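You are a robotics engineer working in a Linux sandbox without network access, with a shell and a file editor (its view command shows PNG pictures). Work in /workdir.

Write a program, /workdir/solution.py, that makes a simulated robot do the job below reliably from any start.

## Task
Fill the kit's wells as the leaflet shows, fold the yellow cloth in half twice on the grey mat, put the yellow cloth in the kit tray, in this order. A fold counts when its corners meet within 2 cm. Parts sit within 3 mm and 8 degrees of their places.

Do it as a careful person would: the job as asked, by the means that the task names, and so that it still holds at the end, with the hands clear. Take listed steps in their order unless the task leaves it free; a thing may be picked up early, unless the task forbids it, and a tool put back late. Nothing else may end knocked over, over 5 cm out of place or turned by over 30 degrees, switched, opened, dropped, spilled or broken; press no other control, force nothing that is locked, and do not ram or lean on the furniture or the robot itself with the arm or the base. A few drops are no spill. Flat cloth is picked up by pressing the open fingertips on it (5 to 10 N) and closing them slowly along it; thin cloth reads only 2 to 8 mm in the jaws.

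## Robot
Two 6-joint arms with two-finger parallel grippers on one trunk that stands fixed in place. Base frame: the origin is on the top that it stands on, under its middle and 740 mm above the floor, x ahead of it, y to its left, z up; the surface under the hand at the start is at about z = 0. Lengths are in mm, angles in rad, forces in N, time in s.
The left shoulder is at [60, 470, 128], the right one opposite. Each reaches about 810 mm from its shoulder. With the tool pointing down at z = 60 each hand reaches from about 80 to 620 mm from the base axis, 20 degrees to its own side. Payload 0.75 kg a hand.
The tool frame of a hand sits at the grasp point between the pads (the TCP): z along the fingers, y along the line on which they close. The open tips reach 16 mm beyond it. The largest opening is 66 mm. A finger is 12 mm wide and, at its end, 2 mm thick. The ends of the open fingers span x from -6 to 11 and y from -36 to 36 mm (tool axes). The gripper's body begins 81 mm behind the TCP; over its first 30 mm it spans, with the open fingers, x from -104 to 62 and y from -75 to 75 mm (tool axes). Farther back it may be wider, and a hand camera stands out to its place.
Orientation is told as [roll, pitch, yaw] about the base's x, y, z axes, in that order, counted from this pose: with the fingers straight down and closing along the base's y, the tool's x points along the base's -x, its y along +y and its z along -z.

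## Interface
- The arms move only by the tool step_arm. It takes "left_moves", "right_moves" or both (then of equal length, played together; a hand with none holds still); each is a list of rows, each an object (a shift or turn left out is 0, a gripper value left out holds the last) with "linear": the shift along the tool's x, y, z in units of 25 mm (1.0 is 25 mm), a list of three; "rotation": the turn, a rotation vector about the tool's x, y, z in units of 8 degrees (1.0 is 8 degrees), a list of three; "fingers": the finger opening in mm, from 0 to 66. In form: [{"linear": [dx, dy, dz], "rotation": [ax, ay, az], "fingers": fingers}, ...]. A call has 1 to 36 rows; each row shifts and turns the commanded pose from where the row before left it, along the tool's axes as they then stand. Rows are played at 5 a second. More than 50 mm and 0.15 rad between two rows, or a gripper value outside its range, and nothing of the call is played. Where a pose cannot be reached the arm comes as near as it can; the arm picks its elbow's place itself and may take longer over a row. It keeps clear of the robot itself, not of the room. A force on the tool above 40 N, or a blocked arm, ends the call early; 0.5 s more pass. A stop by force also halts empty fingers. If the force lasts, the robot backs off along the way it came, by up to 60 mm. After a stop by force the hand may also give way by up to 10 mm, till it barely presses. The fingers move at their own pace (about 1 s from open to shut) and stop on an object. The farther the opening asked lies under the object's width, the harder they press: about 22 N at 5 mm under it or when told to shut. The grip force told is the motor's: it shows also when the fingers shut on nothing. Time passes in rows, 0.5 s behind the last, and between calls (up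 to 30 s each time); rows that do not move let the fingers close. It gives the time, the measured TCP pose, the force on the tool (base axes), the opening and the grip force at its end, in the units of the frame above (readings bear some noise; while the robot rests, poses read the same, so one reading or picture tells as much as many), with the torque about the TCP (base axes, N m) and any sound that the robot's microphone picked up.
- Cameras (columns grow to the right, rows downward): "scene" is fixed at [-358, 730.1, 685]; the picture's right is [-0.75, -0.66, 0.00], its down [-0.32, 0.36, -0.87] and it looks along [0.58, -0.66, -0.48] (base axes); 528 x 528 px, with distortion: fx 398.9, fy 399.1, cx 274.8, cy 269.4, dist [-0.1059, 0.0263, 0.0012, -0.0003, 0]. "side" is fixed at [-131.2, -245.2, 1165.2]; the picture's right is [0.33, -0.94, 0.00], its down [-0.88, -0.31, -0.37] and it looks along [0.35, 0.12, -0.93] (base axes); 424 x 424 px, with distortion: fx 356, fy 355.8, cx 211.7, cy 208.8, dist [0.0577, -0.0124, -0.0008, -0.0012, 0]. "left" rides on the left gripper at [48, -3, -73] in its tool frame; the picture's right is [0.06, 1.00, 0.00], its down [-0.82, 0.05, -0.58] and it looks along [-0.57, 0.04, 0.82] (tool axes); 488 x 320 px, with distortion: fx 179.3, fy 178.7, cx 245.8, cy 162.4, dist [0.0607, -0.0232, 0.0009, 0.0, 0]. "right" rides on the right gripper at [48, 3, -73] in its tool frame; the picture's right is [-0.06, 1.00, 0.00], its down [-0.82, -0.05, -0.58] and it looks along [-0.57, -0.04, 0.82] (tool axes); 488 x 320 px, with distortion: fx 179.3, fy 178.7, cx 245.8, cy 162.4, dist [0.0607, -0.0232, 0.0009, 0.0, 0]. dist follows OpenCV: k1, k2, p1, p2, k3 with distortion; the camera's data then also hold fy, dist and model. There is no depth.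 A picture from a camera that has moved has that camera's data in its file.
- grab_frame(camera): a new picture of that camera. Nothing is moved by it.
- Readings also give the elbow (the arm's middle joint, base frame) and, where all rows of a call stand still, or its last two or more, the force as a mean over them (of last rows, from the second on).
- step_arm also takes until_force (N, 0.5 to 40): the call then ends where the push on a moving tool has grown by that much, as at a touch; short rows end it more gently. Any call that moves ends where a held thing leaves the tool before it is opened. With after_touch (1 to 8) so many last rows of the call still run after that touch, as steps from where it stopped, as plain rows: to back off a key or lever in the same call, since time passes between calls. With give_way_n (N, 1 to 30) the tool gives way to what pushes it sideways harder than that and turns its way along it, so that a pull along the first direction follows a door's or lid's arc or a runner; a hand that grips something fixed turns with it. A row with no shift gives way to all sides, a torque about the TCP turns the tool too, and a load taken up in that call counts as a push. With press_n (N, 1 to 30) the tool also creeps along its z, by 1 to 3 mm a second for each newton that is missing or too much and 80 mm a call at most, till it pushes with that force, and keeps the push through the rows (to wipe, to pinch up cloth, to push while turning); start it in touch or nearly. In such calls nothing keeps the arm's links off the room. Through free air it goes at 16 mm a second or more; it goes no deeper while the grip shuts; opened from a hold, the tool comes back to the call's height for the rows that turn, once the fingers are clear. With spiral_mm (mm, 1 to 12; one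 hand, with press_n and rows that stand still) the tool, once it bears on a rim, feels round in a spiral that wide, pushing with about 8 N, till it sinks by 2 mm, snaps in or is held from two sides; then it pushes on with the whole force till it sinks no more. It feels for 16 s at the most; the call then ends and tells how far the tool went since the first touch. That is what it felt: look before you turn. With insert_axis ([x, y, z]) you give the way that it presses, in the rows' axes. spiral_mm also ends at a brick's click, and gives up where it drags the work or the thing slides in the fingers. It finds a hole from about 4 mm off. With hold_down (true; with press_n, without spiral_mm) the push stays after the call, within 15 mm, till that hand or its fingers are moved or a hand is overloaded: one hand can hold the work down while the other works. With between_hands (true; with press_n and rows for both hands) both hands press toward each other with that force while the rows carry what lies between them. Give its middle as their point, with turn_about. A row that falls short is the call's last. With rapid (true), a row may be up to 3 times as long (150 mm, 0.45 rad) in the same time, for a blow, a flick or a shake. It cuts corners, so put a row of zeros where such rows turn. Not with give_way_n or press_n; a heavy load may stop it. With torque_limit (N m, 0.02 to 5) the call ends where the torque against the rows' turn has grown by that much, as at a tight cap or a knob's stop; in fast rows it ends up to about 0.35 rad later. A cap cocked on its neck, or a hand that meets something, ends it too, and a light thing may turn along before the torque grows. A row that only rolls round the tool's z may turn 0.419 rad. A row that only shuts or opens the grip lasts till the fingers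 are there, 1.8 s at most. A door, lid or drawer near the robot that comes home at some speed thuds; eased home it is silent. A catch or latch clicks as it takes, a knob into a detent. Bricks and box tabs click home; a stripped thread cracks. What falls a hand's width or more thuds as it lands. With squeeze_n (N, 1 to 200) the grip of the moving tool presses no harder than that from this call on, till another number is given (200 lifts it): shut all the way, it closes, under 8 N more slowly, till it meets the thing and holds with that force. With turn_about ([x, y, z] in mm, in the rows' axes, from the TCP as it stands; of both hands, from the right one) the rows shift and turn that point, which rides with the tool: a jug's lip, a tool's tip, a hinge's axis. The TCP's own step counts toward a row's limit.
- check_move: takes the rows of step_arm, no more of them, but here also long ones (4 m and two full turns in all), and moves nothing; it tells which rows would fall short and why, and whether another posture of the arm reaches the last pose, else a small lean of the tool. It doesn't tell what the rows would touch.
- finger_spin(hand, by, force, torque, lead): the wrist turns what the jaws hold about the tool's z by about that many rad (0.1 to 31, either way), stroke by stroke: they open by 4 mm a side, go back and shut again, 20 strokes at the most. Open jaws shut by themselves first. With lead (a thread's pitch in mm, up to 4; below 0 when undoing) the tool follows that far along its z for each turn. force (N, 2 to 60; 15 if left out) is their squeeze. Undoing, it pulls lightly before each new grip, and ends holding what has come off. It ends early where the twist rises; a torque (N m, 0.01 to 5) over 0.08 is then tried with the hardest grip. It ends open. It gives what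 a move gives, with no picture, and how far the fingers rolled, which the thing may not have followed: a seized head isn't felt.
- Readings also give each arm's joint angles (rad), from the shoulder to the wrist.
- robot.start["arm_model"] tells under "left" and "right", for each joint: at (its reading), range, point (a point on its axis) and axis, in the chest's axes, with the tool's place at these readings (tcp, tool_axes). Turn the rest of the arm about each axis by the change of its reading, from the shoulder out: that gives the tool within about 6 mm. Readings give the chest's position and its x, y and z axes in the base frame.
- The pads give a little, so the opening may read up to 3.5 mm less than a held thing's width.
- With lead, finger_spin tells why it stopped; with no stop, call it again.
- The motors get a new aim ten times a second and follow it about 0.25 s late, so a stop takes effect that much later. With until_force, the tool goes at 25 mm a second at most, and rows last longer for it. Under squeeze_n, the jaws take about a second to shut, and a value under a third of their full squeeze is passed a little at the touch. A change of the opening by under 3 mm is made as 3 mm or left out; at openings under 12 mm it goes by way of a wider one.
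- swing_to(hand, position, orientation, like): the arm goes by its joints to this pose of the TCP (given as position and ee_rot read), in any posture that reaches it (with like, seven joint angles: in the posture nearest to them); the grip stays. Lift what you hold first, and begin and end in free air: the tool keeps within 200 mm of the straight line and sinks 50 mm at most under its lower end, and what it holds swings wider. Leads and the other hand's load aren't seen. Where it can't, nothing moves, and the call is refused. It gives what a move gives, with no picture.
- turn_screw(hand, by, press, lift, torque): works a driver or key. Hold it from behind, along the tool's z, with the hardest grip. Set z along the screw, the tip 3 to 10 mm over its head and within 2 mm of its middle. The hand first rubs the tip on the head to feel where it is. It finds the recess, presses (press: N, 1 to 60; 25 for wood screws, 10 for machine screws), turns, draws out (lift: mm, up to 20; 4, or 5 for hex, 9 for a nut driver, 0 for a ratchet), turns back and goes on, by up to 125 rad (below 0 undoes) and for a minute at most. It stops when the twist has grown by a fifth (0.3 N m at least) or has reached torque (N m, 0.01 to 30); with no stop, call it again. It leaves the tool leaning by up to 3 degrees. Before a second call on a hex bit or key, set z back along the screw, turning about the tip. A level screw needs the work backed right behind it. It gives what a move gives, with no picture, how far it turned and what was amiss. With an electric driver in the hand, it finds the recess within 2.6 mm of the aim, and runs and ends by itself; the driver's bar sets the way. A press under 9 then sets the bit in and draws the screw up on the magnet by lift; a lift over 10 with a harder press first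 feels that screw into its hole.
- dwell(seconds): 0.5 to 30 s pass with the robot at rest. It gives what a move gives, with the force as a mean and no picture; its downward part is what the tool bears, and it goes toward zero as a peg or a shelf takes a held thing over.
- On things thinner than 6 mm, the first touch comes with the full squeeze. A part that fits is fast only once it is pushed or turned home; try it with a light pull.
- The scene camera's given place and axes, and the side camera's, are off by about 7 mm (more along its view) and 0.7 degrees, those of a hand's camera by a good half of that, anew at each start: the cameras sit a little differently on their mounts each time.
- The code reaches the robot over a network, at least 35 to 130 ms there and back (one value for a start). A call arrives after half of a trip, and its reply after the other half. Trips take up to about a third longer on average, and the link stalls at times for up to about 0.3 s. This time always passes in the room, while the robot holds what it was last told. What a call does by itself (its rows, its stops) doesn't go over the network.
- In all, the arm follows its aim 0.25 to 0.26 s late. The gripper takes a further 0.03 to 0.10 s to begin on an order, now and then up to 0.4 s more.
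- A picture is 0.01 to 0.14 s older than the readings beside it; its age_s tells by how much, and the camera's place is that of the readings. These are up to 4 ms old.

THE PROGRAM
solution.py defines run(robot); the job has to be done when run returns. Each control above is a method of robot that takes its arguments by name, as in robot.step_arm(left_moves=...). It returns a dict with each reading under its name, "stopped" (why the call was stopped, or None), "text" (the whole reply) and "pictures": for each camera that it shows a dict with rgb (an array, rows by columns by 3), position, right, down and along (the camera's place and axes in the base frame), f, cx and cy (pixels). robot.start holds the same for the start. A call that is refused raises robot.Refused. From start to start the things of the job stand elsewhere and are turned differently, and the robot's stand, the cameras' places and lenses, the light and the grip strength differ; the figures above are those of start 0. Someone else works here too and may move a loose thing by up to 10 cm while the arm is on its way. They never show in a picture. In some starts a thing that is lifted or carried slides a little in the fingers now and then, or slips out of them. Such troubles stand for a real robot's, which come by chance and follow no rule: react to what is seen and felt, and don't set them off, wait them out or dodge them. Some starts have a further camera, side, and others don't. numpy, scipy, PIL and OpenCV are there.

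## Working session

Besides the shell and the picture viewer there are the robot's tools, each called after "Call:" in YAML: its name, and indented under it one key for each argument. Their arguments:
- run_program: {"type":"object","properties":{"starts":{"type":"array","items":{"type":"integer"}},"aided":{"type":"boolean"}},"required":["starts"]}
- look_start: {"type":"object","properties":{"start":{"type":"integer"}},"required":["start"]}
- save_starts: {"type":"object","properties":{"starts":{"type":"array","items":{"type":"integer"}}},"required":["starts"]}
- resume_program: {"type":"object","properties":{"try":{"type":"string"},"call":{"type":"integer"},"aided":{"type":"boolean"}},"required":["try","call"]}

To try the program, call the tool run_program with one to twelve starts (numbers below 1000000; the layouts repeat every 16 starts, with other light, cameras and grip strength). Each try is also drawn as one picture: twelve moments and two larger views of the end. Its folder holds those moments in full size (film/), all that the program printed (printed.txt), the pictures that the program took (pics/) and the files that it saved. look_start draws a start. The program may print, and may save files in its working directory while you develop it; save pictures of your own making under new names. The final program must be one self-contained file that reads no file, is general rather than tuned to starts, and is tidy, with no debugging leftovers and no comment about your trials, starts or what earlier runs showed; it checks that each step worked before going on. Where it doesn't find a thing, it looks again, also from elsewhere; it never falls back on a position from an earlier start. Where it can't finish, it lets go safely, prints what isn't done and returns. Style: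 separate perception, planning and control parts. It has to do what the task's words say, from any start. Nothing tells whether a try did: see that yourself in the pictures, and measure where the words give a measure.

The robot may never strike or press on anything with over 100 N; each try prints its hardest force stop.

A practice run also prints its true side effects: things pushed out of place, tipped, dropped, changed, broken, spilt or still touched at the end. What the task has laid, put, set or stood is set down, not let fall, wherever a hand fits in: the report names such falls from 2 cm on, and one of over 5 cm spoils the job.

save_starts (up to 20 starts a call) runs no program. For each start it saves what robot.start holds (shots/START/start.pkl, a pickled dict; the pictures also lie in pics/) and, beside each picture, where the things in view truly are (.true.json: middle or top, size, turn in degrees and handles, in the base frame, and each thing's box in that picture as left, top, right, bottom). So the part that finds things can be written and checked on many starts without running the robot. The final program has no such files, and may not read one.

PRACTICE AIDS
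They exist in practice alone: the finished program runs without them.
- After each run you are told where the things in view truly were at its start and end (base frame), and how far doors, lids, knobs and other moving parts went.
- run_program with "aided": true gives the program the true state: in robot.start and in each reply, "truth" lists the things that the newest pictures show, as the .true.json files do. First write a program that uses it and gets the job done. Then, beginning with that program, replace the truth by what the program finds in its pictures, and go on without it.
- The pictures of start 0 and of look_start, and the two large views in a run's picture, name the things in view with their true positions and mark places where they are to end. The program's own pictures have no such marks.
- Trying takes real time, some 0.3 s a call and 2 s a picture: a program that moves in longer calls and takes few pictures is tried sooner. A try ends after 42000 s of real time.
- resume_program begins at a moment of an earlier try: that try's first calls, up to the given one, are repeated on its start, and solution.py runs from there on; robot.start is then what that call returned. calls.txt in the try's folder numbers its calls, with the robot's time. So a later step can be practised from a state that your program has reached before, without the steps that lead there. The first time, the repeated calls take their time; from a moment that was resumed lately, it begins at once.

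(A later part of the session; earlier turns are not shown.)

```bash
cd /workdir && cat exps/039.py | tail -20; for s in 140 141 142 143 144 145 146 147 148 149 150; do echo "== $s"; grep -E "PARAM|ARCH|second fold (pinch|land|left)|RESULT|stow pinch" runs/039_start$s/log.txt | cut -c1-220; done
```

```text
import sys; sys.path.insert(0,'/workdir/dev')
from job import *
def before(r):
    P.ARCH_HEIGHTS={"right":22,"left":(13,16)[START%2]}; P.PACKET_DRAW=(0,14,24)[START%3]; r.say('ARCH',P.ARCH_HEIGHTS,P.PACKET_DRAW)
def after(r,c,kind):
    if kind=='second fold' and not c.outline.has_folds(2): raise TimeUp
run=job(520,after,before)
== 140
[0 0s] ARCH {'right': 22, 'left': 13} 24
[279 431s] RESULT first fold pairs [2, 6, 295, 296, 298, 300] C [[-115, -155, 2], [-116, -153, 1], [-130, 145, 1], [-135, 141, 1]] 13.0 | seen 49 [147, 149, 294, 302] 1.9 4.3 ok
[302 465s] second fold pinch [[112, -88, 3], [112, -90, 1], [-121, -83, 1], [-118, -85, 2]] [[0, -59, 12], [2, 58, 18]] [4.2, 3.1]
[310 476s] second fold land [[-101, -95, 1], [-110, -91, 3], [-117, -90, 4], [-113, -89, 6]] [[1, -54, 10], [-2, 57, 11]] [4.2, 3.2]
[322 492s] RESULT second fold pairs [3, 5, 6, 11, 16, 17] C [[-86, -100, 1], [-95, -96, 4], [-102, -94, 4], [-99, -94, 6]] 18.0 | seen 25 [148, 152, 152, 155] 1.7 4.9 ok
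[349 528s] RESULT stow pairs [4, 9, 13, 21, 26, 30] C [[-135, -64, 5], [-141, -58, 9], [-144, -55, 9], [-115, -64, 10]] 36.0 | seen 24 [142, 143, 147, 162] 5.2 4.8 ok
== 141
[0 0s] ARCH {'right': 22, 'left': 16} 0
[242 357s] RESULT first fold pairs [1, 2, 295, 296, 297, 297] C [[-133, 134, 2], [-107, -160, 7], [-107, -160, 6], [-133, 136, 1]] 12.0 | seen 49 [146, 150, 297, 298] 0.7 4.1 ok
[264 395s] second fold pinch [[-99, -93, 2], [113, -90, 7], [116, -89, 6], [-117, -86, 1]] [[1, -55, 16], [1, 57, 19]] [4.4, 3.0]
[271 404s] second fold land [[-114, -89, 6], [-118, -87, 1], [-131, -82, 1], [-131, -82, 4]] [[0, -56, 10], [-1, 57, 10]] [4.4, 3.1]
[283 420s] RESULT second fold pairs [3, 7, 13, 14, 19, 19] C [[-114, -89, 6], [-119, -86, 1], [-131, -82, 1], [-132, -81, 4]] 27.0 | seen 26 [147, 151, 151, 163] 3.8 8.6 ok
[310 455s] RESULT stow pairs [2, 5, 8, 35, 37, 41] C [[-110, -69, 5], [-142, -53, 5], [-142, -51, 6], [-144, -47, 9]] 24.0 | seen 26 [141, 146, 162, 165] 7.6 14.9 ok
== 142
[0 0s] ARCH {'right': 22, 'left': 13} 14
[226 322s] RESULT first fold pairs [10, 10, 290, 297, 297, 304] C [[-126, -150, 8], [-126, -143, 1], [-125, 153, 4], [-132, 147, 3]] 12.0 | seen 49 [145, 150, 293, 304] 3.1 5.7 ok
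[248 354s] second fold pinch [[113, -90, 9], [111, -89, 1], [-116, -88, 5], [-105, -93, 3]] [[-1, -58, 13], [2, 56, 20]] [4.4, 3.1]
[256 365s] second fold land [[-68, -96, 1], [-105, -93, 3], [-108, -102, 6], [-97, -103, 6]] [[1, -55, 10], [1, 56, 10]] [3.7, 3.1]
[268 380s] RESULT second fold pairs [8, 15, 18, 29, 39, 41] C [[-63, -101, 1], [-102, -99, 3], [-104, -106, 6], [-90, -110, 6]] 26.0 | seen 25 [145, 150, 153, 159] 4.1 6.9 ok
[293 411s] RESULT stow pairs [6, 6, 9, 30, 30, 31] C [[-139, -56, 5], [-139, -52, 9], [-139, -56, 14], [-113, -69, 9]] 36.0 | seen 25 [142, 144, 160, 161] 7.2 11.1 ok
== 143
[0 0s] ARCH {'right': 22, 'left': 16} 24
[230 336s] RESULT first fold pairs [5, 18, 292, 293, 294, 295] C [[-137, 137, 4], [-105, -153, 20], [-108, -156, 2], [-132, 138, 3]] 20.0 | seen 48 [146, 148, 296, 296] 0.5 4.2 ok
[254 375s] second fold pinch [[-110, -89, 4], [111, -81, 21], [113, -86, 3], [-116, -86, 3]] [[1, -58, 14], [1, 58, 21]] [4.7, 3.0]
[262 387s] second fold land [[-107, -94, 12], [-102, -89, 1], [-113, -88, 3], [-116, -89, 10]] [[0, -53, 11], [-3, 56, 11]] [3.9, 3.0]
[274 402s] RESULT second fold pairs [7, 8, 12, 12, 15, 17] C [[-95, -99, 13], [-87, -97, 1], [-99, -95, 3], [-101, -95, 10]] 18.0 | seen 25 [146, 150, 151, 154] 2.9 3.5 ok
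[298 434s] RESULT stow pairs [4, 5, 9, 9, 13, 13] C [[-136, -58, 18], [-134, -58, 5], [-136, -55, 9], [-139, -54, 17]] 18.0 | seen 24 [145, 146, 147, 148] 1.3 2.6 ok
== 144
[0 0s] ARCH {'right': 22, 'left': 13} 0
[229 329s] RESULT first fold pairs [8, 13, 290, 294, 297, 301] C [[-123, 152, 4], [-124, -142, 14], [-122, -150, 3], [-130, 148, 3]] 14.0 | seen 49 [146, 147, 296, 301] 1.6 4.5 ok
[254 374s] second fold pinch [[-117, -83, 5], [110, -86, 14], [116, -86, 3], [-117, -87, 3]] [[2, -56, 14], [3, 57, 21]] [4.8, 4.5]
[262 385s] second fold land [[-116, -90, 8], [-103, -84, 1], [-116, -87, 1], [-120, -89, 7]] [[0, -53, 10], [-1, 56, 10]] [3.9, 4.5]
[274 401s] RESULT second fold pairs [3, 7, 7, 13, 16, 18] C [[-117, -90, 8], [-103, -86, 1], [-116, -88, 1], [-120, -90, 7]] 19.0 | seen 24 [144, 149, 150, 151] 4.3 3.9 ok
[301 434s] RESULT stow pairs [3, 4, 6, 7, 9, 9] C [[-139, -53, 14], [-137, -53, 5], [-139, -51, 7], [-142, -53, 12]] 18.0 | seen 24 [146, 146, 147, 149] 1.8 2.7 ok
== 145
[0 0s] ARCH {'right': 22, 'left': 16} 14
[244 362s] RESULT first fold pairs [5, 10, 295, 296, 299, 300] C [[-136, 131, 2], [-98, -162, 3], [-88, -165, 3], [-131, 131, 1]] 23.0 | seen 48 [142, 150, 295, 299] 2.1 6.1 ok
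== 146
[0 0s] ARCH {'right': 22, 'left': 13} 24
[279 393s] RESULT first fold pairs [5, 5, 294, 295, 298, 299] C [[-132, 147, 2], [-131, -148, 9], [-133, -147, 5], [-130, 151, 1]] 11.0 | seen 49 [147, 149, 292, 300] 1.8 5.0 ok
[302 430s] second fold pinch [[-109, -89, 3], [116, -83, 8], [117, -87, 5], [-115, -88, 1]] [[2, -56, 14], [-1, 56, 23]] [3.6, 3.2]
[310 441s] second fold land [[-108, -92, 6], [-103, -86, 1], [-114, -86, 1], [-117, -92, 3]] [[-1, -53, 12], [0, 56, 10]] [3.6, 3.2]
[322 456s] RESULT second fold pairs [7, 7, 7, 10, 11, 16] C [[-90, -100, 6], [-82, -96, 1], [-93, -96, 1], [-97, -102, 3]] 18.0 | seen 25 [145, 152, 153, 153] 2.1 3.0 ok
[350 491s] RESULT stow pairs [3, 5, 6, 6, 6, 7] C [[-137, -62, 11], [-137, -63, 5], [-142, -62, 6], [-142, -63, 9]] 19.0 | seen 24 [145, 146, 147, 150] 1.4 1.7 ok
== 147
[0 0s] ARCH {'right': 22, 'left': 16} 0
[241 349s] RESULT first fold pairs [4, 7, 291, 294, 297, 300] C [[-108, -158, 2], [-107, -154, 1], [-132, 142, 3], [-135, 136, 3]] 14.0 | seen 48 [144, 145, 296, 302] 1.9 5.6 ok
[263 386s] second fold pinch [[115, -85, 2], [113, -86, 1], [-118, -87, 3], [-111, -88, 3]] [[1, -58, 15], [0, 56, 25]] [3.9, 3.9]
[271 397s] second fold land [[-99, -91, 1], [-116, -85, 2], [-117, -91, 5], [-107, -93, 7]] [[0, -51, 11], [0, 55, 12]] [3.9, 3.9]
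[283 412s] RESULT second fold pairs [7, 7, 9, 12, 18, 19] C [[-102, -93, 1], [-119, -86, 2], [-120, -93, 5], [-113, -92, 6]] 20.0 | seen 25 [150, 151, 151, 156] 2.0 3.7 ok
[311 447s] RESULT stow pairs [5, 7, 8, 9, 11, 12] C [[-139, -60, 5], [-146, -53, 9], [-148, -56, 12], [-141, -57, 13]] 26.0 | seen 25 [145, 149, 149, 154] 3.2 2.9 ok
== 148
[0 0s] ARCH {'right': 22, 'left': 13} 14
[198 279s] RESULT first fold pairs [4, 8, 295, 296, 297, 297] C [[-135, 147, 3], [-129, -149, 13], [-132, -148, 5], [-131, 148, 2]] 13.0 | seen 48 [148, 148, 291, 299] 1.8 4.3 ok
[220 319s] second fold pinch [[-119, -84, 3], [111, -87, 13], [113, -89, 5], [-121, -83, 2]] [[-2, -61, 11], [2, 56, 23]] [4.3, 3.2]
[228 330s] second fold land [[-113, -89, 7], [-102, -88, 1], [-112, -88, 1], [-116, -89, 6]] [[0, -54, 10], [-1, 57, 10]] [4.1, 3.2]
[240 346s] RESULT second fold pairs [2, 6, 6, 10, 13, 14] C [[-107, -91, 7], [-96, -91, 1], [-106, -91, 1], [-109, -91, 6]] 19.0 | seen 25 [148, 150, 150, 153] 2.3 2.4 ok
[268 382s] RESULT stow pairs [5, 5, 6, 6, 7, 9] C [[-139, -60, 11], [-139, -62, 5], [-144, -61, 6], [-144, -57, 10]] 17.0 | seen 24 [146, 146, 150, 152] 2.3 2.5 ok
== 149
[0 0s] ARCH {'right': 22, 'left': 16} 24
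[287 401s] RESULT first fold pairs [4, 5, 296, 297, 298, 299] C [[-133, 148, 1], [-126, -149, 8], [-126, -148, 4], [-129, 150, 1]] 12.0 | seen 49 [148, 150, 296, 300] 1.8 2.8 ok
[310 442s] second fold pinch [[-113, -90, 3], [115, -87, 6], [117, -89, 4], [-117, -88, 1]] [[1, -56, 16], [1, 58, 22]] [5.0, 4.5]
[318 452s] second fold land [[-117, -91, 4], [-116, -84, 1], [-127, -81, 1], [-128, -84, 5]] [[0, -57, 9], [0, 57, 11]] [4.5, 4.8]
[330 468s] RESULT second fold pairs [5, 11, 11, 12, 21, 21] C [[-97, -97, 1], [-103, -88, 1], [-114, -85, 1], [-115, -86, 6]] 25.0 | seen 27 [148, 153, 160, 162] 4.1 11.4 ok
[354 500s] RESULT stow pairs [3, 4, 7, 35, 37, 39] C [[-111, -72, 5], [-138, -50, 5], [-140, -48, 6], [-141, -47, 10]] 23.0 | seen 26 [141, 147, 163, 170] 8.4 19.5 not
== 150
[0 0s] ARCH {'right': 22, 'left': 13} 0
[244 352s] RESULT first fold pairs [4, 7, 297, 297, 297, 297] C [[-108, -157, 3], [-105, -157, 1], [-126, 139, 1], [-133, 138, 1]] 15.0 | seen 49 [146, 148, 299, 300] 0.9 5.1 ok
[266 389s] second fold pinch [[111, -87, 3], [114, -87, 1], [-120, -83, 2], [-117, -87, 2]] [[0, -57, 11], [2, 56, 20]] [4.6, 4.9]
[274 400s] second fold land [[-100, -96, 1], [-109, -93, 5], [-118, -90, 6], [-114, -91, 7]] [[1, -55, 9], [0, 56, 10]] [4.2, 4.6]
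[286 415s] RESULT second fold pairs [3, 7, 10, 11, 18, 20] C [[-100, -96, 1], [-109, -92, 5], [-119, -89, 6], [-116, -90, 7]] 18.0 | seen 26 [150, 151, 152, 157] 1.5 6.6 ok
[312 448s] RESULT stow pairs [3, 6, 8, 8, 13, 14] C [[-133, -64, 5], [-136, -60, 11], [-141, -54, 11], [-139, -55, 13]] 19.0 | seen 25 [145, 149, 151, 158] 3.3 4.5 ok
```

```bash
cd /workdir && for s in 151 152 154 155 156 157 158 159 160 161 162; do echo "== $s"; grep -E "ARCH|\] tent|second fold (pinch|hang|land|left)|RESULT (first|second)" runs/040_start$s/log.txt | cut -c1-200; done
```

```text
== 151
[231 326s] RESULT first fold pairs [9, 10, 293, 296, 298, 300] C [[-132, -149, 9], [-130, -145, 1], [-126, 151, 1], [-136, 148, 1]] 15.0 | seen 49 [147, 148, 291, 303] 2.6 5.1 ok
[231 326s] ARCH {'right': 22, 'left': 13} 0
[249 358s] tent [[119, -87, 8], [115, -87, 1], [-123, -83, 1], [-120, -89, 2]] [[-1, -56, 53], [0, 57, 20]] [61.4, 5.2] 38.0
[253 360s] tent down [[119, -87, 8], [115, -87, 1], [-123, -83, 1], [-120, -89, 2]] [[1, -58, 12], [0, 57, 20]] [61.4, 5.2] 38.0
[256 368s] second fold pinch [[118, -87, 8], [114, -87, 1], [-115, -84, 1], [-112, -89, 2]] [[3, -57, 13], [1, 57, 22]] [4.8, 5.2] 38.0
[259 372s] second fold hang [[-226, -76, 33], [-236, -69, 29], [-256, -64, 32], [-265, -72, 43]] [[-228, -51, 157], [-191, 55, 159]] [4.8, 4.8] 175.0
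[264 380s] second fold land [[-107, -89, 1], [-120, -82, 4], [-119, -86, 5], [-112, -92, 6]] [[3, -55, 11], [-1, 58, 12]] [5.2, 3.7] 33.0
[269 384s] second fold left [[-106, -85, 1], [-120, -76, 3], [-119, -80, 5], [-114, -86, 6]] [[17, -64, 70], [18, 56, 71]] [18.1, 16.6] 24.0
[278 395s] RESULT second fold pairs [5, 7, 9, 12, 14, 16] C [[-106, -85, 1], [-120, -76, 3], [-119, -80, 5], [-114, -86, 6]] 24.0 | seen 25 [148, 150, 152, 156] 1.3 4.7 ok
[481 652s] RESULT first fold pairs [4, 9, 294, 296, 296, 299] C [[-112, -156, 10], [-113, -154, 1], [-133, 142, 1], [-136, 139, 2]] 11.0 | seen 49 [148, 149, 295, 302] 1.6 3.1 ok
[481 652s] ARCH {'right': 22, 'left': 14.5} 5
[499 684s] tent [[120, -91, 9], [116, -94, 1], [-123, -87, 1], [-119, -89, 2]] [[0, -62, 54], [2, 53, 20]] [62.2, 5.2] 33.0
[503 687s] tent down [[119, -91, 9], [116, -94, 1], [-122, -87, 1], [-119, -89, 2]] [[1, -58, 14], [2, 54, 21]] [62.2, 5.2] 34.0
[507 690s] tent sunk [[119, -91, 9], [116, -93, 1], [-122, -86, 1], [-119, -88, 2]] [[0, -59, 9], [2, 54, 22]] [25.9, 5.2] 34.0
[510 693s] second fold pinch [[112, -91, 7], [110, -94, 1], [-118, -88, 1], [-113, -89, 2]] [[-2, -59, 8], [1, 55, 23]] [4.4, 5.2] 35.0
[513 697s] second fold hang [[-226, -76, 30], [-240, -72, 28], [-254, -67, 29], [-258, -75, 42]] [[-228, -53, 152], [-185, 50, 159]] [3.7, 4.8] 174.0
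[518 704s] second fold land [[-99, -103, 1], [-105, -101, 6], [-108, -101, 8], [-100, -103, 8]] [[-1, -55, 9], [0, 56, 11]] [4.1, 4.8] 37.0
[523 708s] second fold left [[-96, -106, 1], [-104, -104, 6], [-110, -101, 6], [-108, -100, 8]] [[16, -63, 75], [15, 59, 77]] [17.0, 17.8] 20.0
[532 718s] RESULT second fold pairs [3, 5, 7, 10, 15, 16] C [[-96, -106, 1], [-104, -104, 6], [-110, -101, 6], [-108, -100, 8]] 20.0 | seen 25 [148, 150, 152, 158] 3.4 7.0 ok
== 152
[325 474s] RESULT first fold pairs [6, 14, 290, 291, 297, 299] C [[-126, 108, 6], [-61, -175, 11], [-50, -181, 4], [-121, 108, 2]] 15.0 | seen 49 [148, 149, 294, 299] 1.2 5.3 ok
[325 474s] ARCH {'right': 22, 'left': 14.5} 5
[342 504s] tent [[-118, -85, 5], [116, -74, 12], [126, -72, 4], [-121, -87, 2]] [[-3, -58, 53], [-3, 58, 27]] [61.7, 1.9] 41.0
[347 508s] tent down [[-118, -85, 5], [117, -73, 12], [126, -72, 4], [-121, -87, 2]] [[2, -58, 15], [-3, 58, 28]] [61.7, 1.9] 42.0
[352 512s] tent sunk [[-116, -85, 5], [116, -72, 12], [126, -71, 4], [-119, -87, 2]] [[0, -58, 9], [-3, 58, 28]] [25.9, 1.9] 42.0
[355 515s] second fold pinch [[-104, -93, 5], [113, -73, 12], [126, -71, 4], [-106, -93, 2]] [[-3, -59, 8], [-4, 59, 28]] [7.4, 1.9] 42.0
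[358 520s] second fold hang [[-251, -62, 47], [-210, -63, 37], [-230, -45, 10], [-243, -64, 41]] [[-231, -52, 154], [-188, 55, 164]] [6.7, 1.9] 179.0
[363 526s] second fold land [[-104, -91, 5], [-113, -78, 1], [-138, -68, 1], [-104, -91, 1]] [[1, -57, 10], [-1, 55, 10]] [7.4, 1.9] 33.0
[368 531s] second fold left [[-94, -97, 5], [-105, -83, 1], [-129, -75, 1], [-95, -96, 1]] [[16, -61, 78], [16, 55, 79]] [20.4, 14.9] 25.0
[377 543s] RESULT second fold pairs [4, 16, 18, 25, 40, 42] C [[-94, -97, 5], [-105, -83, 1], [-129, -75, 1], [-95, -96, 1]] 25.0 | seen 26 [143, 145, 169, 177] 12.9 22.8 not
== 154
[321 451s] RESULT first fold pairs [3, 3, 295, 296, 296, 297] C [[-132, 148, 2], [-129, -147, 5], [-127, -148, 3], [-129, 149, 1]] 12.0 | seen 49 [148, 150, 297, 297] 0.6 3.5 ok
[321 451s] ARCH {'right': 22, 'left': 14.5} 5
[337 483s] tent [[-119, -84, 3], [122, -83, 5], [124, -84, 4], [-122, -84, 1]] [[-1, -61, 56], [1, 59, 18]] [61.9, 4.6] 34.0
[341 486s] tent down [[-119, -84, 3], [122, -83, 5], [124, -84, 4], [-122, -84, 1]] [[0, -59, 14], [1, 59, 18]] [61.9, 4.6] 34.0
[346 490s] tent sunk [[-119, -84, 3], [122, -83, 5], [123, -83, 4], [-121, -83, 1]] [[0, -58, 10], [1, 59, 19]] [25.8, 4.6] 34.0
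[349 493s] second fold pinch [[-115, -85, 3], [111, -86, 4], [112, -88, 3], [-119, -84, 2]] [[-2, -59, 8], [1, 59, 20]] [5.2, 4.6] 34.0
[352 497s] second fold hang [[-246, -73, 44], [-231, -73, 31], [-235, -76, 31], [-241, -68, 31]] [[-229, -52, 154], [-188, 57, 156]] [4.4, 4.4] 171.0
[357 503s] second fold land [[-108, -92, 7], [-106, -90, 1], [-112, -90, 1], [-116, -88, 5]] [[1, -56, 10], [0, 57, 10]] [4.8, 4.4] 36.0
[362 508s] second fold left [[-107, -92, 7], [-107, -90, 1], [-113, -90, 2], [-114, -88, 5]] [[17, -62, 77], [16, 56, 80]] [17.8, 17.4] 19.0
[371 519s] RESULT second fold pairs [4, 6, 6, 8, 8, 8] C [[-107, -92, 7], [-107, -90, 1], [-113, -90, 2], [-114, -88, 5]] 19.0 | seen 25 [149, 149, 152, 153] 0.6 3.4 ok
== 155
[196 267s] RESULT first fold pairs [4, 6, 296, 297, 298, 298] C [[-137, 148, 2], [-130, -149, 10], [-130, -150, 4], [-133, 147, 1]] 10.0 | seen 49 [148, 149, 294, 298] 1.2 3.0 ok
[196 267s] ARCH {'right': 22, 'left': 13} 0
[210 292s] tent [[-119, -86, 2], [123, -87, 10], [124, -89, 5], [-120, -85, 1]] [[0, -59, 51], [2, 57, 14]] [62.2, 3.0] 40.0
[214 294s] tent down [[-119, -86, 2], [122, -86, 10], [123, -88, 5], [-120, -83, 1]] [[0, -57, 13], [2, 57, 15]] [62.2, 3.0] 39.0
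[217 303s] second fold pinch [[-118, -86, 2], [114, -90, 10], [116, -91, 5], [-118, -84, 1]] [[1, -55, 14], [2, 58, 16]] [4.8, 3.0] 39.0
[220 307s] second fold hang [[-253, -77, 39], [-227, -82, 32], [-243, -80, 27], [-247, -75, 27]] [[-227, -49, 154], [-189, 54, 151]] [4.4, 3.0] 171.0
[225 314s] second fold land [[-114, -93, 6], [-100, -94, 1], [-111, -94, 2], [-117, -92, 3]] [[-1, -55, 10], [0, 58, 8]] [4.1, 3.3] 35.0
[230 318s] second fold left [[-109, -95, 6], [-100, -96, 1], [-110, -96, 1], [-114, -93, 4]] [[17, -63, 77], [14, 58, 77]] [17.0, 16.3] 16.0
[239 330s] RESULT second fold pairs [5, 5, 5, 11, 11, 15] C [[-109, -95, 6], [-100, -96, 1], [-110, -96, 1], [-114, -93, 4]] 16.0 | seen 25 [147, 150, 152, 154] 2.4 2.9 ok
[452 627s] RESULT first fold pairs [4, 5, 295, 297, 298, 300] C [[-135, 150, 3], [-129, -147, 3], [-132, -150, 1], [-132, 148, 1]] 12.0 | seen 49 [147, 148, 293, 298] 1.8 3.4 ok
[452 627s] ARCH {'right': 22, 'left': 14.5} 5
[467 657s] tent [[-121, -88, 3], [123, -81, 3], [126, -85, 1], [-121, -86, 1]] [[-1, -57, 55], [1, 57, 16]] [62.2, 5.2] 37.0
[472 660s] tent down [[-121, -88, 3], [123, -81, 3], [126, -85, 1], [-120, -86, 1]] [[1, -56, 15], [1, 57, 16]] [62.2, 5.2] 37.0
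[477 665s] tent sunk [[-121, -88, 3], [123, -81, 3], [126, -85, 1], [-120, -86, 1]] [[1, -58, 9], [1, 57, 17]] [26.3, 5.2] 37.0
[480 672s] second fold pinch [[-116, -89, 3], [114, -84, 3], [117, -88, 1], [-116, -86, 1]] [[1, -55, 10], [1, 58, 18]] [4.8, 5.2] 37.0
[483 676s] second fold hang [[-250, -80, 42], [-239, -74, 35], [-247, -83, 32], [-246, -78, 30]] [[-229, -50, 156], [-188, 53, 154]] [4.8, 3.0] 175.0
[488 682s] second fold land [[-117, -92, 5], [-103, -94, 1], [-113, -93, 2], [-118, -90, 3]] [[-2, -58, 8], [1, 55, 10]] [4.8, 3.0] 35.0
[493 687s] second fold left [[-106, -99, 5], [-105, -94, 1], [-115, -93, 2], [-120, -91, 3]] [[15, -63, 78], [16, 57, 79]] [17.8, 16.3] 21.0
[502 698s] RESULT second fold pairs [6, 6, 10, 11, 16, 16] C [[-106, -99, 5], [-105, -94, 1], [-115, -93, 2], [-120, -91, 3]] 21.0 | seen 25 [149, 149, 150, 160] 2.4 6.5 not
== 156
[227 336s] RESULT first fold pairs [2, 4, 294, 296, 297, 298] C [[-134, 145, 3], [-127, -149, 6], [-127, -151, 5], [-132, 147, 1]] 10.0 | seen 49 [147, 149, 293, 301] 2.0 4.1 ok
[227 336s] ARCH {'right': 22, 'left': 14.5} 5
[242 364s] tent [[-122, -81, 3], [120, -85, 6], [122, -87, 5], [-126, -82, 1]] [[3, -56, 55], [2, 57, 15]] [61.9, 3.1] 36.0
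[247 367s] tent down [[-122, -81, 3], [120, -85, 6], [122, -87, 5], [-125, -82, 1]] [[-1, -58, 15], [2, 58, 15]] [61.9, 3.1] 35.0
[251 371s] tent sunk [[-121, -80, 3], [120, -84, 6], [122, -87, 5], [-125, -81, 1]] [[0, -59, 9], [2, 58, 16]] [26.3, 3.1] 35.0
[254 378s] second fold pinch [[-116, -82, 3], [113, -87, 6], [115, -88, 5], [-120, -83, 1]] [[-1, -61, 7], [2, 59, 17]] [4.3, 3.1] 35.0
[257 382s] second fold hang [[-248, -67, 43], [-228, -77, 36], [-240, -77, 32], [-241, -72, 31]] [[-229, -53, 155], [-190, 55, 154]] [4.1, 3.1] 174.0
[261 387s] second fold land [[-109, -90, 6], [-95, -96, 1], [-102, -96, 2], [-112, -91, 2]] [[-1, -56, 9], [0, 58, 8]] [4.1, 3.2] 37.0
[266 391s] second fold left [[-110, -86, 5], [-93, -97, 1], [-100, -98, 2], [-112, -88, 2]] [[14, -60, 79], [13, 57, 78]] [17.1, 16.4] 21.0
[275 403s] RESULT second fold pairs [4, 7, 15, 15, 20, 21] C [[-110, -86, 5], [-93, -97, 1], [-100, -98, 2], [-112, -88, 2]] 21.0 | seen 25 [145, 151, 152, 159] 4.2 8.8 not
[467 693s] RESULT first fold pairs [5, 7, 292, 294, 298, 300] C [[-134, 147, 2], [-132, -147, 2], [-130, -153, 1], [-130, 145, 1]] 12.0 | seen 48 [144, 149, 288, 302] 3.3 6.4 ok
[467 693s] ARCH {'right': 22, 'left': 13} 0
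[483 720s] tent [[-118, -85, 3], [113, -90, 2], [119, -90, 1], [-117, -85, 1]] [[1, -59, 52], [1, 56, 21]] [61.9, 3.1] 37.0
[487 722s] tent down [[-118, -85, 3], [113, -90, 2], [119, -90, 1], [-117, -85, 1]] [[0, -57, 12], [2, 56, 22]] [61.9, 3.1] 38.0
[490 730s] second fold pinch [[-118, -85, 3], [106, -91, 2], [114, -90, 1], [-117, -85, 1]] [[-1, -57, 13], [1, 57, 24]] [4.9, 3.1] 39.0
[493 734s] second fold hang [[-246, -66, 38], [-238, -72, 35], [-242, -70, 27], [-238, -62, 25]] [[-228, -52, 155], [-189, 52, 161]] [4.9, 2.9] 177.0
[498 741s] second fold land [[-115, -87, 5], [-101, -86, 1], [-115, -88, 1], [-120, -83, 2]] [[-1, -56, 12], [0, 56, 7]] [3.8, 2.9] 37.0
[503 745s] second fold left [[-107, -94, 5], [-92, -92, 1], [-106, -94, 1], [-112, -90, 2]] [[15, -63, 74], [12, 55, 79]] [16.7, 15.8] 18.0
[512 756s] RESULT second fold pairs [4, 7, 7, 14, 16, 20] C [[-107, -94, 5], [-92, -92, 1], [-106, -94, 1], [-112, -90, 2]] 18.0 | seen 25 [146, 151, 151, 152] 3.2 3.3 ok
== 157
[237 342s] RESULT first fold pairs [3, 10, 292, 294, 298, 299] C [[-109, -155, 4], [-109, -154, 1], [-128, 143, 1], [-135, 137, 5]] 14.0 | seen 49 [148, 149, 297, 303] 1.5 4.8 ok
[237 342s] ARCH {'right': 22, 'left': 13} 0
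[252 372s] tent [[118, -85, 4], [119, -86, 1], [-124, -84, 2], [-116, -86, 6]] [[-1, -59, 52], [1, 57, 16]] [61.6, 4.5] 37.0
[256 374s] tent down [[118, -85, 4], [119, -86, 1], [-124, -84, 2], [-116, -86, 6]] [[0, -57, 13], [1, 58, 16]] [61.6, 4.5] 37.0
[259 378s] second fold pinch [[115, -86, 4], [116, -87, 1], [-116, -86, 2], [-109, -89, 6]] [[2, -57, 13], [1, 58, 17]] [3.9, 4.5] 37.0
[262 382s] second fold hang [[-236, -70, 30], [-247, -66, 25], [-252, -71, 28], [-262, -72, 44]] [[-227, -52, 153], [-189, 53, 157]] [3.9, 4.2] 173.0
[267 388s] second fold land [[-100, -95, 1], [-112, -91, 4], [-116, -95, 5], [-107, -92, 9]] [[0, -55, 10], [0, 58, 8]] [3.9, 4.8] 34.0
[272 392s] second fold left [[-94, -101, 1], [-106, -99, 4], [-109, -101, 6], [-103, -98, 9]] [[16, -64, 74], [14, 58, 78]] [16.8, 17.6] 18.0
[281 403s] RESULT second fold pairs [4, 6, 8, 12, 13, 16] C [[-94, -101, 1], [-106, -99, 4], [-109, -101, 6], [-103, -98, 9]] 18.0 | seen 25 [151, 151, 152, 154] 1.6 3.5 ok
== 158
[232 330s] RESULT first fold pairs [6, 15, 293, 293, 296, 296] C [[-134, 147, 5], [-125, -145, 18], [-127, -148, 4], [-129, 147, 2]] 18.0 | seen 49 [147, 148, 297, 298] 0.7 3.8 ok
[232 330s] ARCH {'right': 22, 'left': 14.5} 5
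[250 359s] tent [[-123, -81, 5], [122, -84, 18], [125, -89, 4], [-125, -80, 3]] [[-2, -61, 51], [5, 54, 16]] [61.7, 3.6] 34.0
[255 362s] tent down [[-123, -81, 5], [121, -84, 18], [125, -87, 4], [-125, -80, 3]] [[0, -57, 13], [4, 55, 17]] [61.7, 3.6] 34.0
[259 366s] tent sunk [[-123, -81, 5], [122, -83, 18], [125, -87, 4], [-124, -79, 3]] [[0, -58, 10], [4, 55, 18]] [25.7, 3.6] 33.0
[262 369s] second fold pinch [[-119, -83, 5], [108, -89, 18], [112, -93, 4], [-119, -82, 3]] [[-1, -59, 8], [4, 55, 18]] [4.6, 3.6] 33.0
[265 373s] second fold hang [[-270, -70, 46], [-223, -78, 35], [-237, -80, 33], [-266, -67, 39]] [[-228, -52, 155], [-187, 54, 155]] [4.3, 3.6] 172.0
[269 379s] second fold land [[-116, -89, 10], [-100, -90, 1], [-117, -87, 2], [-116, -87, 8]] [[0, -56, 9], [1, 56, 9]] [4.3, 3.6] 34.0
[274 383s] second fold left [[-114, -86, 9], [-100, -92, 1], [-117, -87, 2], [-117, -84, 8]] [[15, -60, 78], [18, 56, 77]] [17.2, 16.5] 17.0
[283 395s] RESULT second fold pairs [3, 7, 8, 17, 18, 20] C [[-114, -86, 9], [-100, -92, 1], [-117, -87, 2], [-117, -84, 8]] 17.0 | seen 25 [147, 150, 154, 156] 3.6 5.1 ok
[514 745s] RESULT first fold pairs [5, 12, 294, 297, 297, 300] C [[-126, -151, 12], [-125, -148, 1], [-129, 149, 1], [-133, 146, 1]] 12.0 | seen 49 [147, 148, 293, 304] 2.4 5.4 ok
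[514 745s] ARCH {'right': 22, 'left': 13} 0
[528 775s] tent [[118, -84, 12], [116, -84, 1], [-122, -83, 1], [-119, -85, 2]] [[0, -58, 51], [2, 57, 14]] [62.0, 3.6] 39.0
[531 777s] tent down [[117, -83, 12], [115, -84, 1], [-123, -82, 1], [-119, -85, 2]] [[0, -57, 12], [2, 58, 14]] [62.0, 3.6] 38.0
[534 785s] second fold pinch [[97, -96, 12], [94, -96, 1], [-111, -88, 2], [-102, -95, 1]] [[-2, -57, 10], [2, 58, 16]] [4.3, 3.6] 39.0
[537 789s] second fold hang [[-222, -91, 45], [-236, -89, 45], [-260, -68, 35], [-257, -80, 52]] [[-226, -51, 153], [-190, 56, 153]] [4.0, 3.3] 177.0
[542 795s] second fold land [[-96, -99, 1], [-98, -99, 4], [-114, -90, 3], [-100, -98, 5]] [[-1, -55, 10], [0, 57, 9]] [4.0, 3.3] 39.0
[547 800s] second fold left [[-90, -101, 1], [-92, -100, 5], [-109, -90, 4], [-94, -96, 6]] [[17, -62, 76], [15, 58, 78]] [17.2, 16.5] 23.0
[556 811s] RESULT second fold pairs [4, 5, 8, 16, 19, 22] C [[-90, -101, 1], [-92, -100, 5], [-109, -90, 4], [-94, -96, 6]] 23.0 | seen 26 [148, 153, 154, 159] 4.6 12.7 not
== 159
[240 352s] RESULT first fold pairs [3, 12, 293, 294, 295, 296] C [[-137, 143, 4], [-123, -150, 17], [-127, -151, 6], [-134, 144, 3]] 17.0 | seen 48 [148, 148, 289, 297] 2.2 7.6 ok
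[240 352s] ARCH {'right': 22, 'left': 13} 0
[255 386s] tent [[-120, -89, 4], [120, -81, 17], [122, -86, 6], [-123, -89, 3]] [[-1, -59, 52], [0, 56, 18]] [61.8, 4.4] 35.0
[258 388s] tent down [[-121, -88, 4], [120, -81, 17], [122, -86, 6], [-123, -89, 3]] [[-1, -58, 13], [1, 56, 18]] [61.8, 4.4] 35.0
[261 398s] second fold pinch [[-117, -88, 4], [109, -85, 18], [110, -89, 7], [-119, -89, 3]] [[-2, -59, 11], [1, 57, 20]] [5.1, 4.4] 35.0
[264 402s] second fold hang [[-271, -69, 45], [-226, -72, 33], [-242, -75, 31], [-265, -62, 30]] [[-230, -49, 156], [-187, 55, 154]] [4.9, 4.2] 171.0
[269 409s] second fold land [[-115, -90, 11], [-112, -84, 1], [-117, -86, 2], [-119, -88, 8]] [[0, -55, 9], [0, 57, 9]] [4.8, 4.2] 34.0
[274 414s] second fold left [[-110, -90, 10], [-106, -86, 1], [-111, -88, 2], [-113, -88, 8]] [[17, -61, 76], [14, 56, 75]] [17.9, 17.3] 13.0
[283 426s] RESULT second fold pairs [4, 5, 6, 8, 10, 11] C [[-110, -90, 10], [-106, -86, 1], [-111, -88, 2], [-113, -88, 8]] 13.0 | seen 25 [147, 148, 151, 152] 1.8 2.3 ok
[570 831s] RESULT first fold pairs [4, 5, 292, 293, 297, 298] C [[-131, 141, 4], [-119, -152, 6], [-121, -156, 5], [-133, 140, 1]] 11.0 | seen 48 [145, 146, 296, 297] 1.4 3.2 ok
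[570 831s] ARCH {'right': 22, 'left': 14.5} 5
[588 863s] tent [[-121, -83, 4], [113, -86, 6], [118, -88, 5], [-120, -86, 1]] [[-3, -59, 52], [0, 57, 20]] [61.9, 3.0] 35.0
[593 867s] tent down [[-120, -82, 4], [113, -85, 6], [118, -88, 5], [-119, -85, 1]] [[0, -56, 14], [0, 57, 20]] [61.9, 3.0] 35.0
[598 872s] tent sunk [[-120, -82, 4], [113, -85, 6], [117, -87, 5], [-119, -85, 1]] [[0, -57, 9], [0, 57, 21]] [26.2, 3.0] 35.0
[601 880s] second fold pinch [[-120, -81, 4], [104, -86, 6], [109, -89, 5], [-120, -85, 1]] [[-2, -58, 8], [0, 58, 22]] [4.4, 3.0] 35.0
[604 884s] second fold hang [[-268, -56, 46], [-226, -72, 35], [-227, -71, 30], [-260, -62, 35]] [[-227, -49, 154], [-188, 56, 157]] [4.0, 3.0] 174.0
[609 890s] second fold land [[-114, -85, 8], [-100, -86, 1], [-114, -85, 1], [-118, -87, 3]] [[0, -54, 9], [0, 56, 11]] [4.0, 3.0] 36.0
[614 894s] second fold left [[-109, -84, 8], [-98, -87, 1], [-111, -86, 1], [-114, -84, 4]] [[18, -57, 79], [14, 54, 77]] [16.9, 16.1] 18.0
[623 906s] RESULT second fold pairs [5, 7, 8, 13, 13, 17] C [[-109, -84, 8], [-98, -87, 1], [-111, -86, 1], [-114, -84, 4]] 18.0 | seen 25 [147, 150, 151, 155] 3.0 3.0 ok
== 160
[222 325s] RESULT first fold pairs [5, 11, 291, 295, 296, 300] C [[-116, -157, 11], [-116, -152, 1], [-129, 142, 1], [-133, 139, 2]] 11.0 | seen 49 [147, 148, 297, 298] 1.5 4.5 ok
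[222 325s] ARCH {'right': 22, 'left': 14.5} 5
[236 350s] tent [[118, -87, 11], [114, -86, 1], [-122, -88, 1], [-117, -89, 2]] [[-1, -58, 55], [1, 57, 15]] [61.9, 2.9] 37.0
[241 354s] tent down [[118, -87, 11], [114, -86, 1], [-122, -88, 1], [-117, -89, 2]] [[0, -56, 14], [1, 57, 15]] [61.9, 2.9] 37.0
[245 358s] tent sunk [[117, -86, 11], [114, -86, 1], [-122, -88, 1], [-117, -89, 2]] [[-1, -59, 9], [1, 57, 16]] [26.2, 2.9] 37.0
[248 364s] second fold pinch [[114, -87, 11], [111, -86, 1], [-121, -87, 1], [-116, -89, 2]] [[0, -59, 7], [1, 58, 17]] [4.8, 2.9] 35.0
[251 368s] second fold hang [[-220, -76, 33], [-230, -71, 32], [-247, -67, 29], [-254, -72, 41]] [[-227, -50, 154], [-189, 57, 154]] [4.6, 2.9] 176.0
[256 375s] second fold land [[-103, -93, 1], [-110, -88, 4], [-118, -92, 5], [-113, -91, 7]] [[0, -56, 8], [0, 57, 9]] [4.6, 2.9] 36.0
[261 379s] second fold left [[-106, -92, 1], [-112, -87, 4], [-119, -90, 6], [-113, -90, 8]] [[14, -59, 79], [15, 56, 78]] [17.6, 16.0] 16.0
[270 390s] RESULT second fold pairs [5, 7, 8, 9, 10, 14] C [[-106, -92, 1], [-112, -87, 4], [-119, -90, 6], [-113, -90, 8]] 16.0 | seen 25 [148, 149, 152, 155] 1.9 2.5 ok
[595 857s] RESULT first fold pairs [5, 8, 294, 295, 296, 297] C [[-120, -149, 10], [-122, -148, 5], [-124, 147, 1], [-132, 146, 1]] 13.0 | seen 48 [145, 148, 290, 301] 2.6 4.4 ok
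[595 857s] ARCH {'right': 22, 'left': 13} 0
[612 885s] tent [[113, -86, 9], [113, -88, 6], [-116, -87, 1], [-113, -93, 1]] [[-2, -56, 52], [0, 57, 21]] [61.9, 2.9] 42.0
[617 889s] tent down [[113, -86, 9], [113, -87, 6], [-116, -87, 1], [-113, -93, 1]] [[-1, -58, 12], [0, 57, 22]] [61.9, 2.9] 42.0
[620 897s] second fold pinch [[111, -86, 9], [112, -88, 6], [-110, -89, 1], [-107, -94, 1]] [[2, -58, 14], [0, 58, 23]] [4.8, 2.9] 43.0
[623 901s] second fold hang [[-218, -71, 36], [-218, -66, 32], [-245, -61, 33], [-247, -70, 42]] [[-227, -51, 154], [-189, 56, 161]] [4.4, 2.9] 179.0
[628 907s] second fold land [[-102, -89, 1], [-112, -87, 1], [-114, -92, 2], [-108, -98, 4]] [[0, -56, 9], [-2, 56, 11]] [4.6, 2.9] 37.0
[633 912s] second fold left [[-92, -93, 1], [-103, -91, 1], [-105, -95, 2], [-102, -99, 4]] [[14, -59, 75], [15, 55, 77]] [17.6, 16.0] 17.0
[642 923s] RESULT second fold pairs [5, 5, 9, 11, 11, 13] C [[-92, -93, 1], [-103, -91, 1], [-105, -95, 2], [-102, -99, 4]] 17.0 | seen 25 [146, 151, 152, 154] 2.5 4.1 ok
== 161
[259 363s] RESULT first fold pairs [3, 3, 296, 296, 299, 299] C [[-130, 146, 4], [-121, -149, 5], [-120, -152, 4], [-129, 147, 1]] 11.0 | seen 49 [147, 148, 294, 301] 1.9 4.2 ok
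[259 363s] ARCH {'right': 22, 'left': 13} 0
[277 397s] tent [[-118, -89, 4], [117, -86, 5], [120, -86, 4], [-119, -91, 1]] [[1, -56, 53], [-2, 57, 21]] [61.6, 4.0] 42.0
[280 398s] tent down [[-118, -89, 4], [116, -85, 5], [120, -86, 4], [-119, -91, 1]] [[0, -57, 13], [-2, 57, 21]] [61.6, 4.0] 42.0
[283 402s] second fold pinch [[-109, -91, 3], [111, -86, 5], [115, -87, 4], [-114, -91, 1]] [[-1, -57, 11], [-2, 57, 22]] [4.8, 4.0] 40.0
[286 406s] second fold hang [[-249, -71, 47], [-234, -65, 32], [-238, -67, 28], [-242, -65, 30]] [[-227, -51, 153], [-190, 53, 164]] [3.6, 4.0] 180.0
[291 412s] second fold land [[-103, -100, 7], [-95, -92, 1], [-104, -91, 1], [-108, -99, 2]] [[0, -56, 10], [1, 55, 10]] [4.0, 3.6] 39.0
[296 417s] second fold left [[-104, -98, 5], [-91, -94, 1], [-100, -93, 1], [-107, -98, 1]] [[18, -63, 76], [12, 58, 80]] [16.8, 16.8] 27.0
[305 428s] RESULT second fold pairs [5, 7, 8, 9, 14, 16] C [[-104, -98, 5], [-91, -94, 1], [-100, -93, 1], [-107, -98, 1]] 27.0 | seen 25 [146, 151, 152, 152] 2.6 3.2 ok
== 162
[306 425s] RESULT first fold pairs [4, 5, 296, 296, 298, 298] C [[-136, 147, 3], [-130, -149, 9], [-128, -151, 6], [-131, 147, 1]] 13.0 | seen 49 [148, 149, 295, 299] 0.9 2.9 ok
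[306 425s] ARCH {'right': 22, 'left': 14.5} 5
[320 450s] tent [[-122, -88, 3], [119, -86, 8], [121, -87, 6], [-122, -87, 1]] [[-3, -56, 52], [1, 57, 14]] [61.9, 3.2] 36.0
[324 453s] tent down [[-122, -88, 3], [119, -86, 8], [121, -87, 6], [-122, -87, 1]] [[0, -57, 14], [1, 57, 14]] [61.9, 3.2] 36.0
[329 457s] tent sunk [[-121, -87, 3], [119, -85, 8], [121, -87, 6], [-122, -86, 1]] [[1, -58, 10], [1, 58, 15]] [26.2, 3.2] 36.0
[332 464s] second fold pinch [[-114, -90, 2], [113, -87, 7], [116, -88, 6], [-117, -88, 1]] [[2, -57, 10], [1, 58, 16]] [4.9, 3.2] 36.0
[335 468s] second fold hang [[-239, -75, 40], [-223, -75, 33], [-230, -76, 29], [-236, -73, 28]] [[-224, -52, 154], [-188, 57, 153]] [4.8, 3.2] 174.0
[340 474s] second fold land [[-113, -95, 6], [-102, -88, 1], [-114, -90, 1], [-116, -93, 3]] [[0, -56, 9], [0, 56, 9]] [4.1, 3.1] 37.0
[345 478s] second fold left [[-110, -96, 6], [-102, -89, 1], [-114, -90, 1], [-115, -93, 3]] [[15, -59, 77], [14, 59, 76]] [17.0, 16.2] 17.0
[354 490s] RESULT second fold pairs [4, 6, 9, 12, 12, 14] C [[-110, -96, 6], [-102, -89, 1], [-114, -90, 1], [-115, -93, 3]] 17.0 | seen 25 [147, 151, 153, 153] 1.6 2.6 ok
[615 852s] RESULT first fold pairs [2, 8, 294, 295, 298, 299] C [[-134, 145, 2], [-127, -150, 7], [-124, -154, 1], [-134, 143, 1]] 11.0 | seen 48 [147, 147, 292, 297] 1.3 4.7 ok
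[615 852s] ARCH {'right': 22, 'left': 13} 0
[631 879s] tent [[-121, -85, 3], [118, -93, 7], [123, -91, 1], [-121, -89, 1]] [[-1, -56, 53], [1, 54, 16]] [62.1, 3.6] 37.0
[635 881s] tent down [[-122, -85, 3], [118, -92, 7], [122, -90, 1], [-122, -88, 1]] [[-1, -57, 13], [1, 54, 17]] [62.1, 3.6] 37.0
[638 890s] second fold pinch [[-117, -85, 3], [110, -93, 7], [115, -91, 1], [-119, -89, 1]] [[0, -57, 14], [0, 55, 19]] [4.8, 3.6] 36.0
[641 894s] second fold hang [[-255, -67, 37], [-230, -82, 32], [-242, -76, 25], [-245, -69, 24]] [[-226, -52, 154], [-189, 53, 156]] [4.6, 3.4] 172.0
[646 901s] second fold land [[-107, -95, 7], [-99, -99, 1], [-112, -97, 2], [-116, -95, 4]] [[0, -55, 10], [1, 55, 9]] [3.9, 3.6] 33.0
[651 905s] second fold left [[-100, -103, 8], [-91, -108, 1], [-105, -105, 2], [-108, -104, 4]] [[15, -64, 77], [14, 58, 80]] [16.8, 16.5] 21.0
[660 916s] RESULT second fold pairs [4, 8, 9, 12, 13, 17] C [[-100, -103, 8], [-91, -108, 1], [-105, -105, 2], [-108, -104, 4]] 21.0 | seen 25 [146, 149, 152, 152] 2.6 3.9 ok
```

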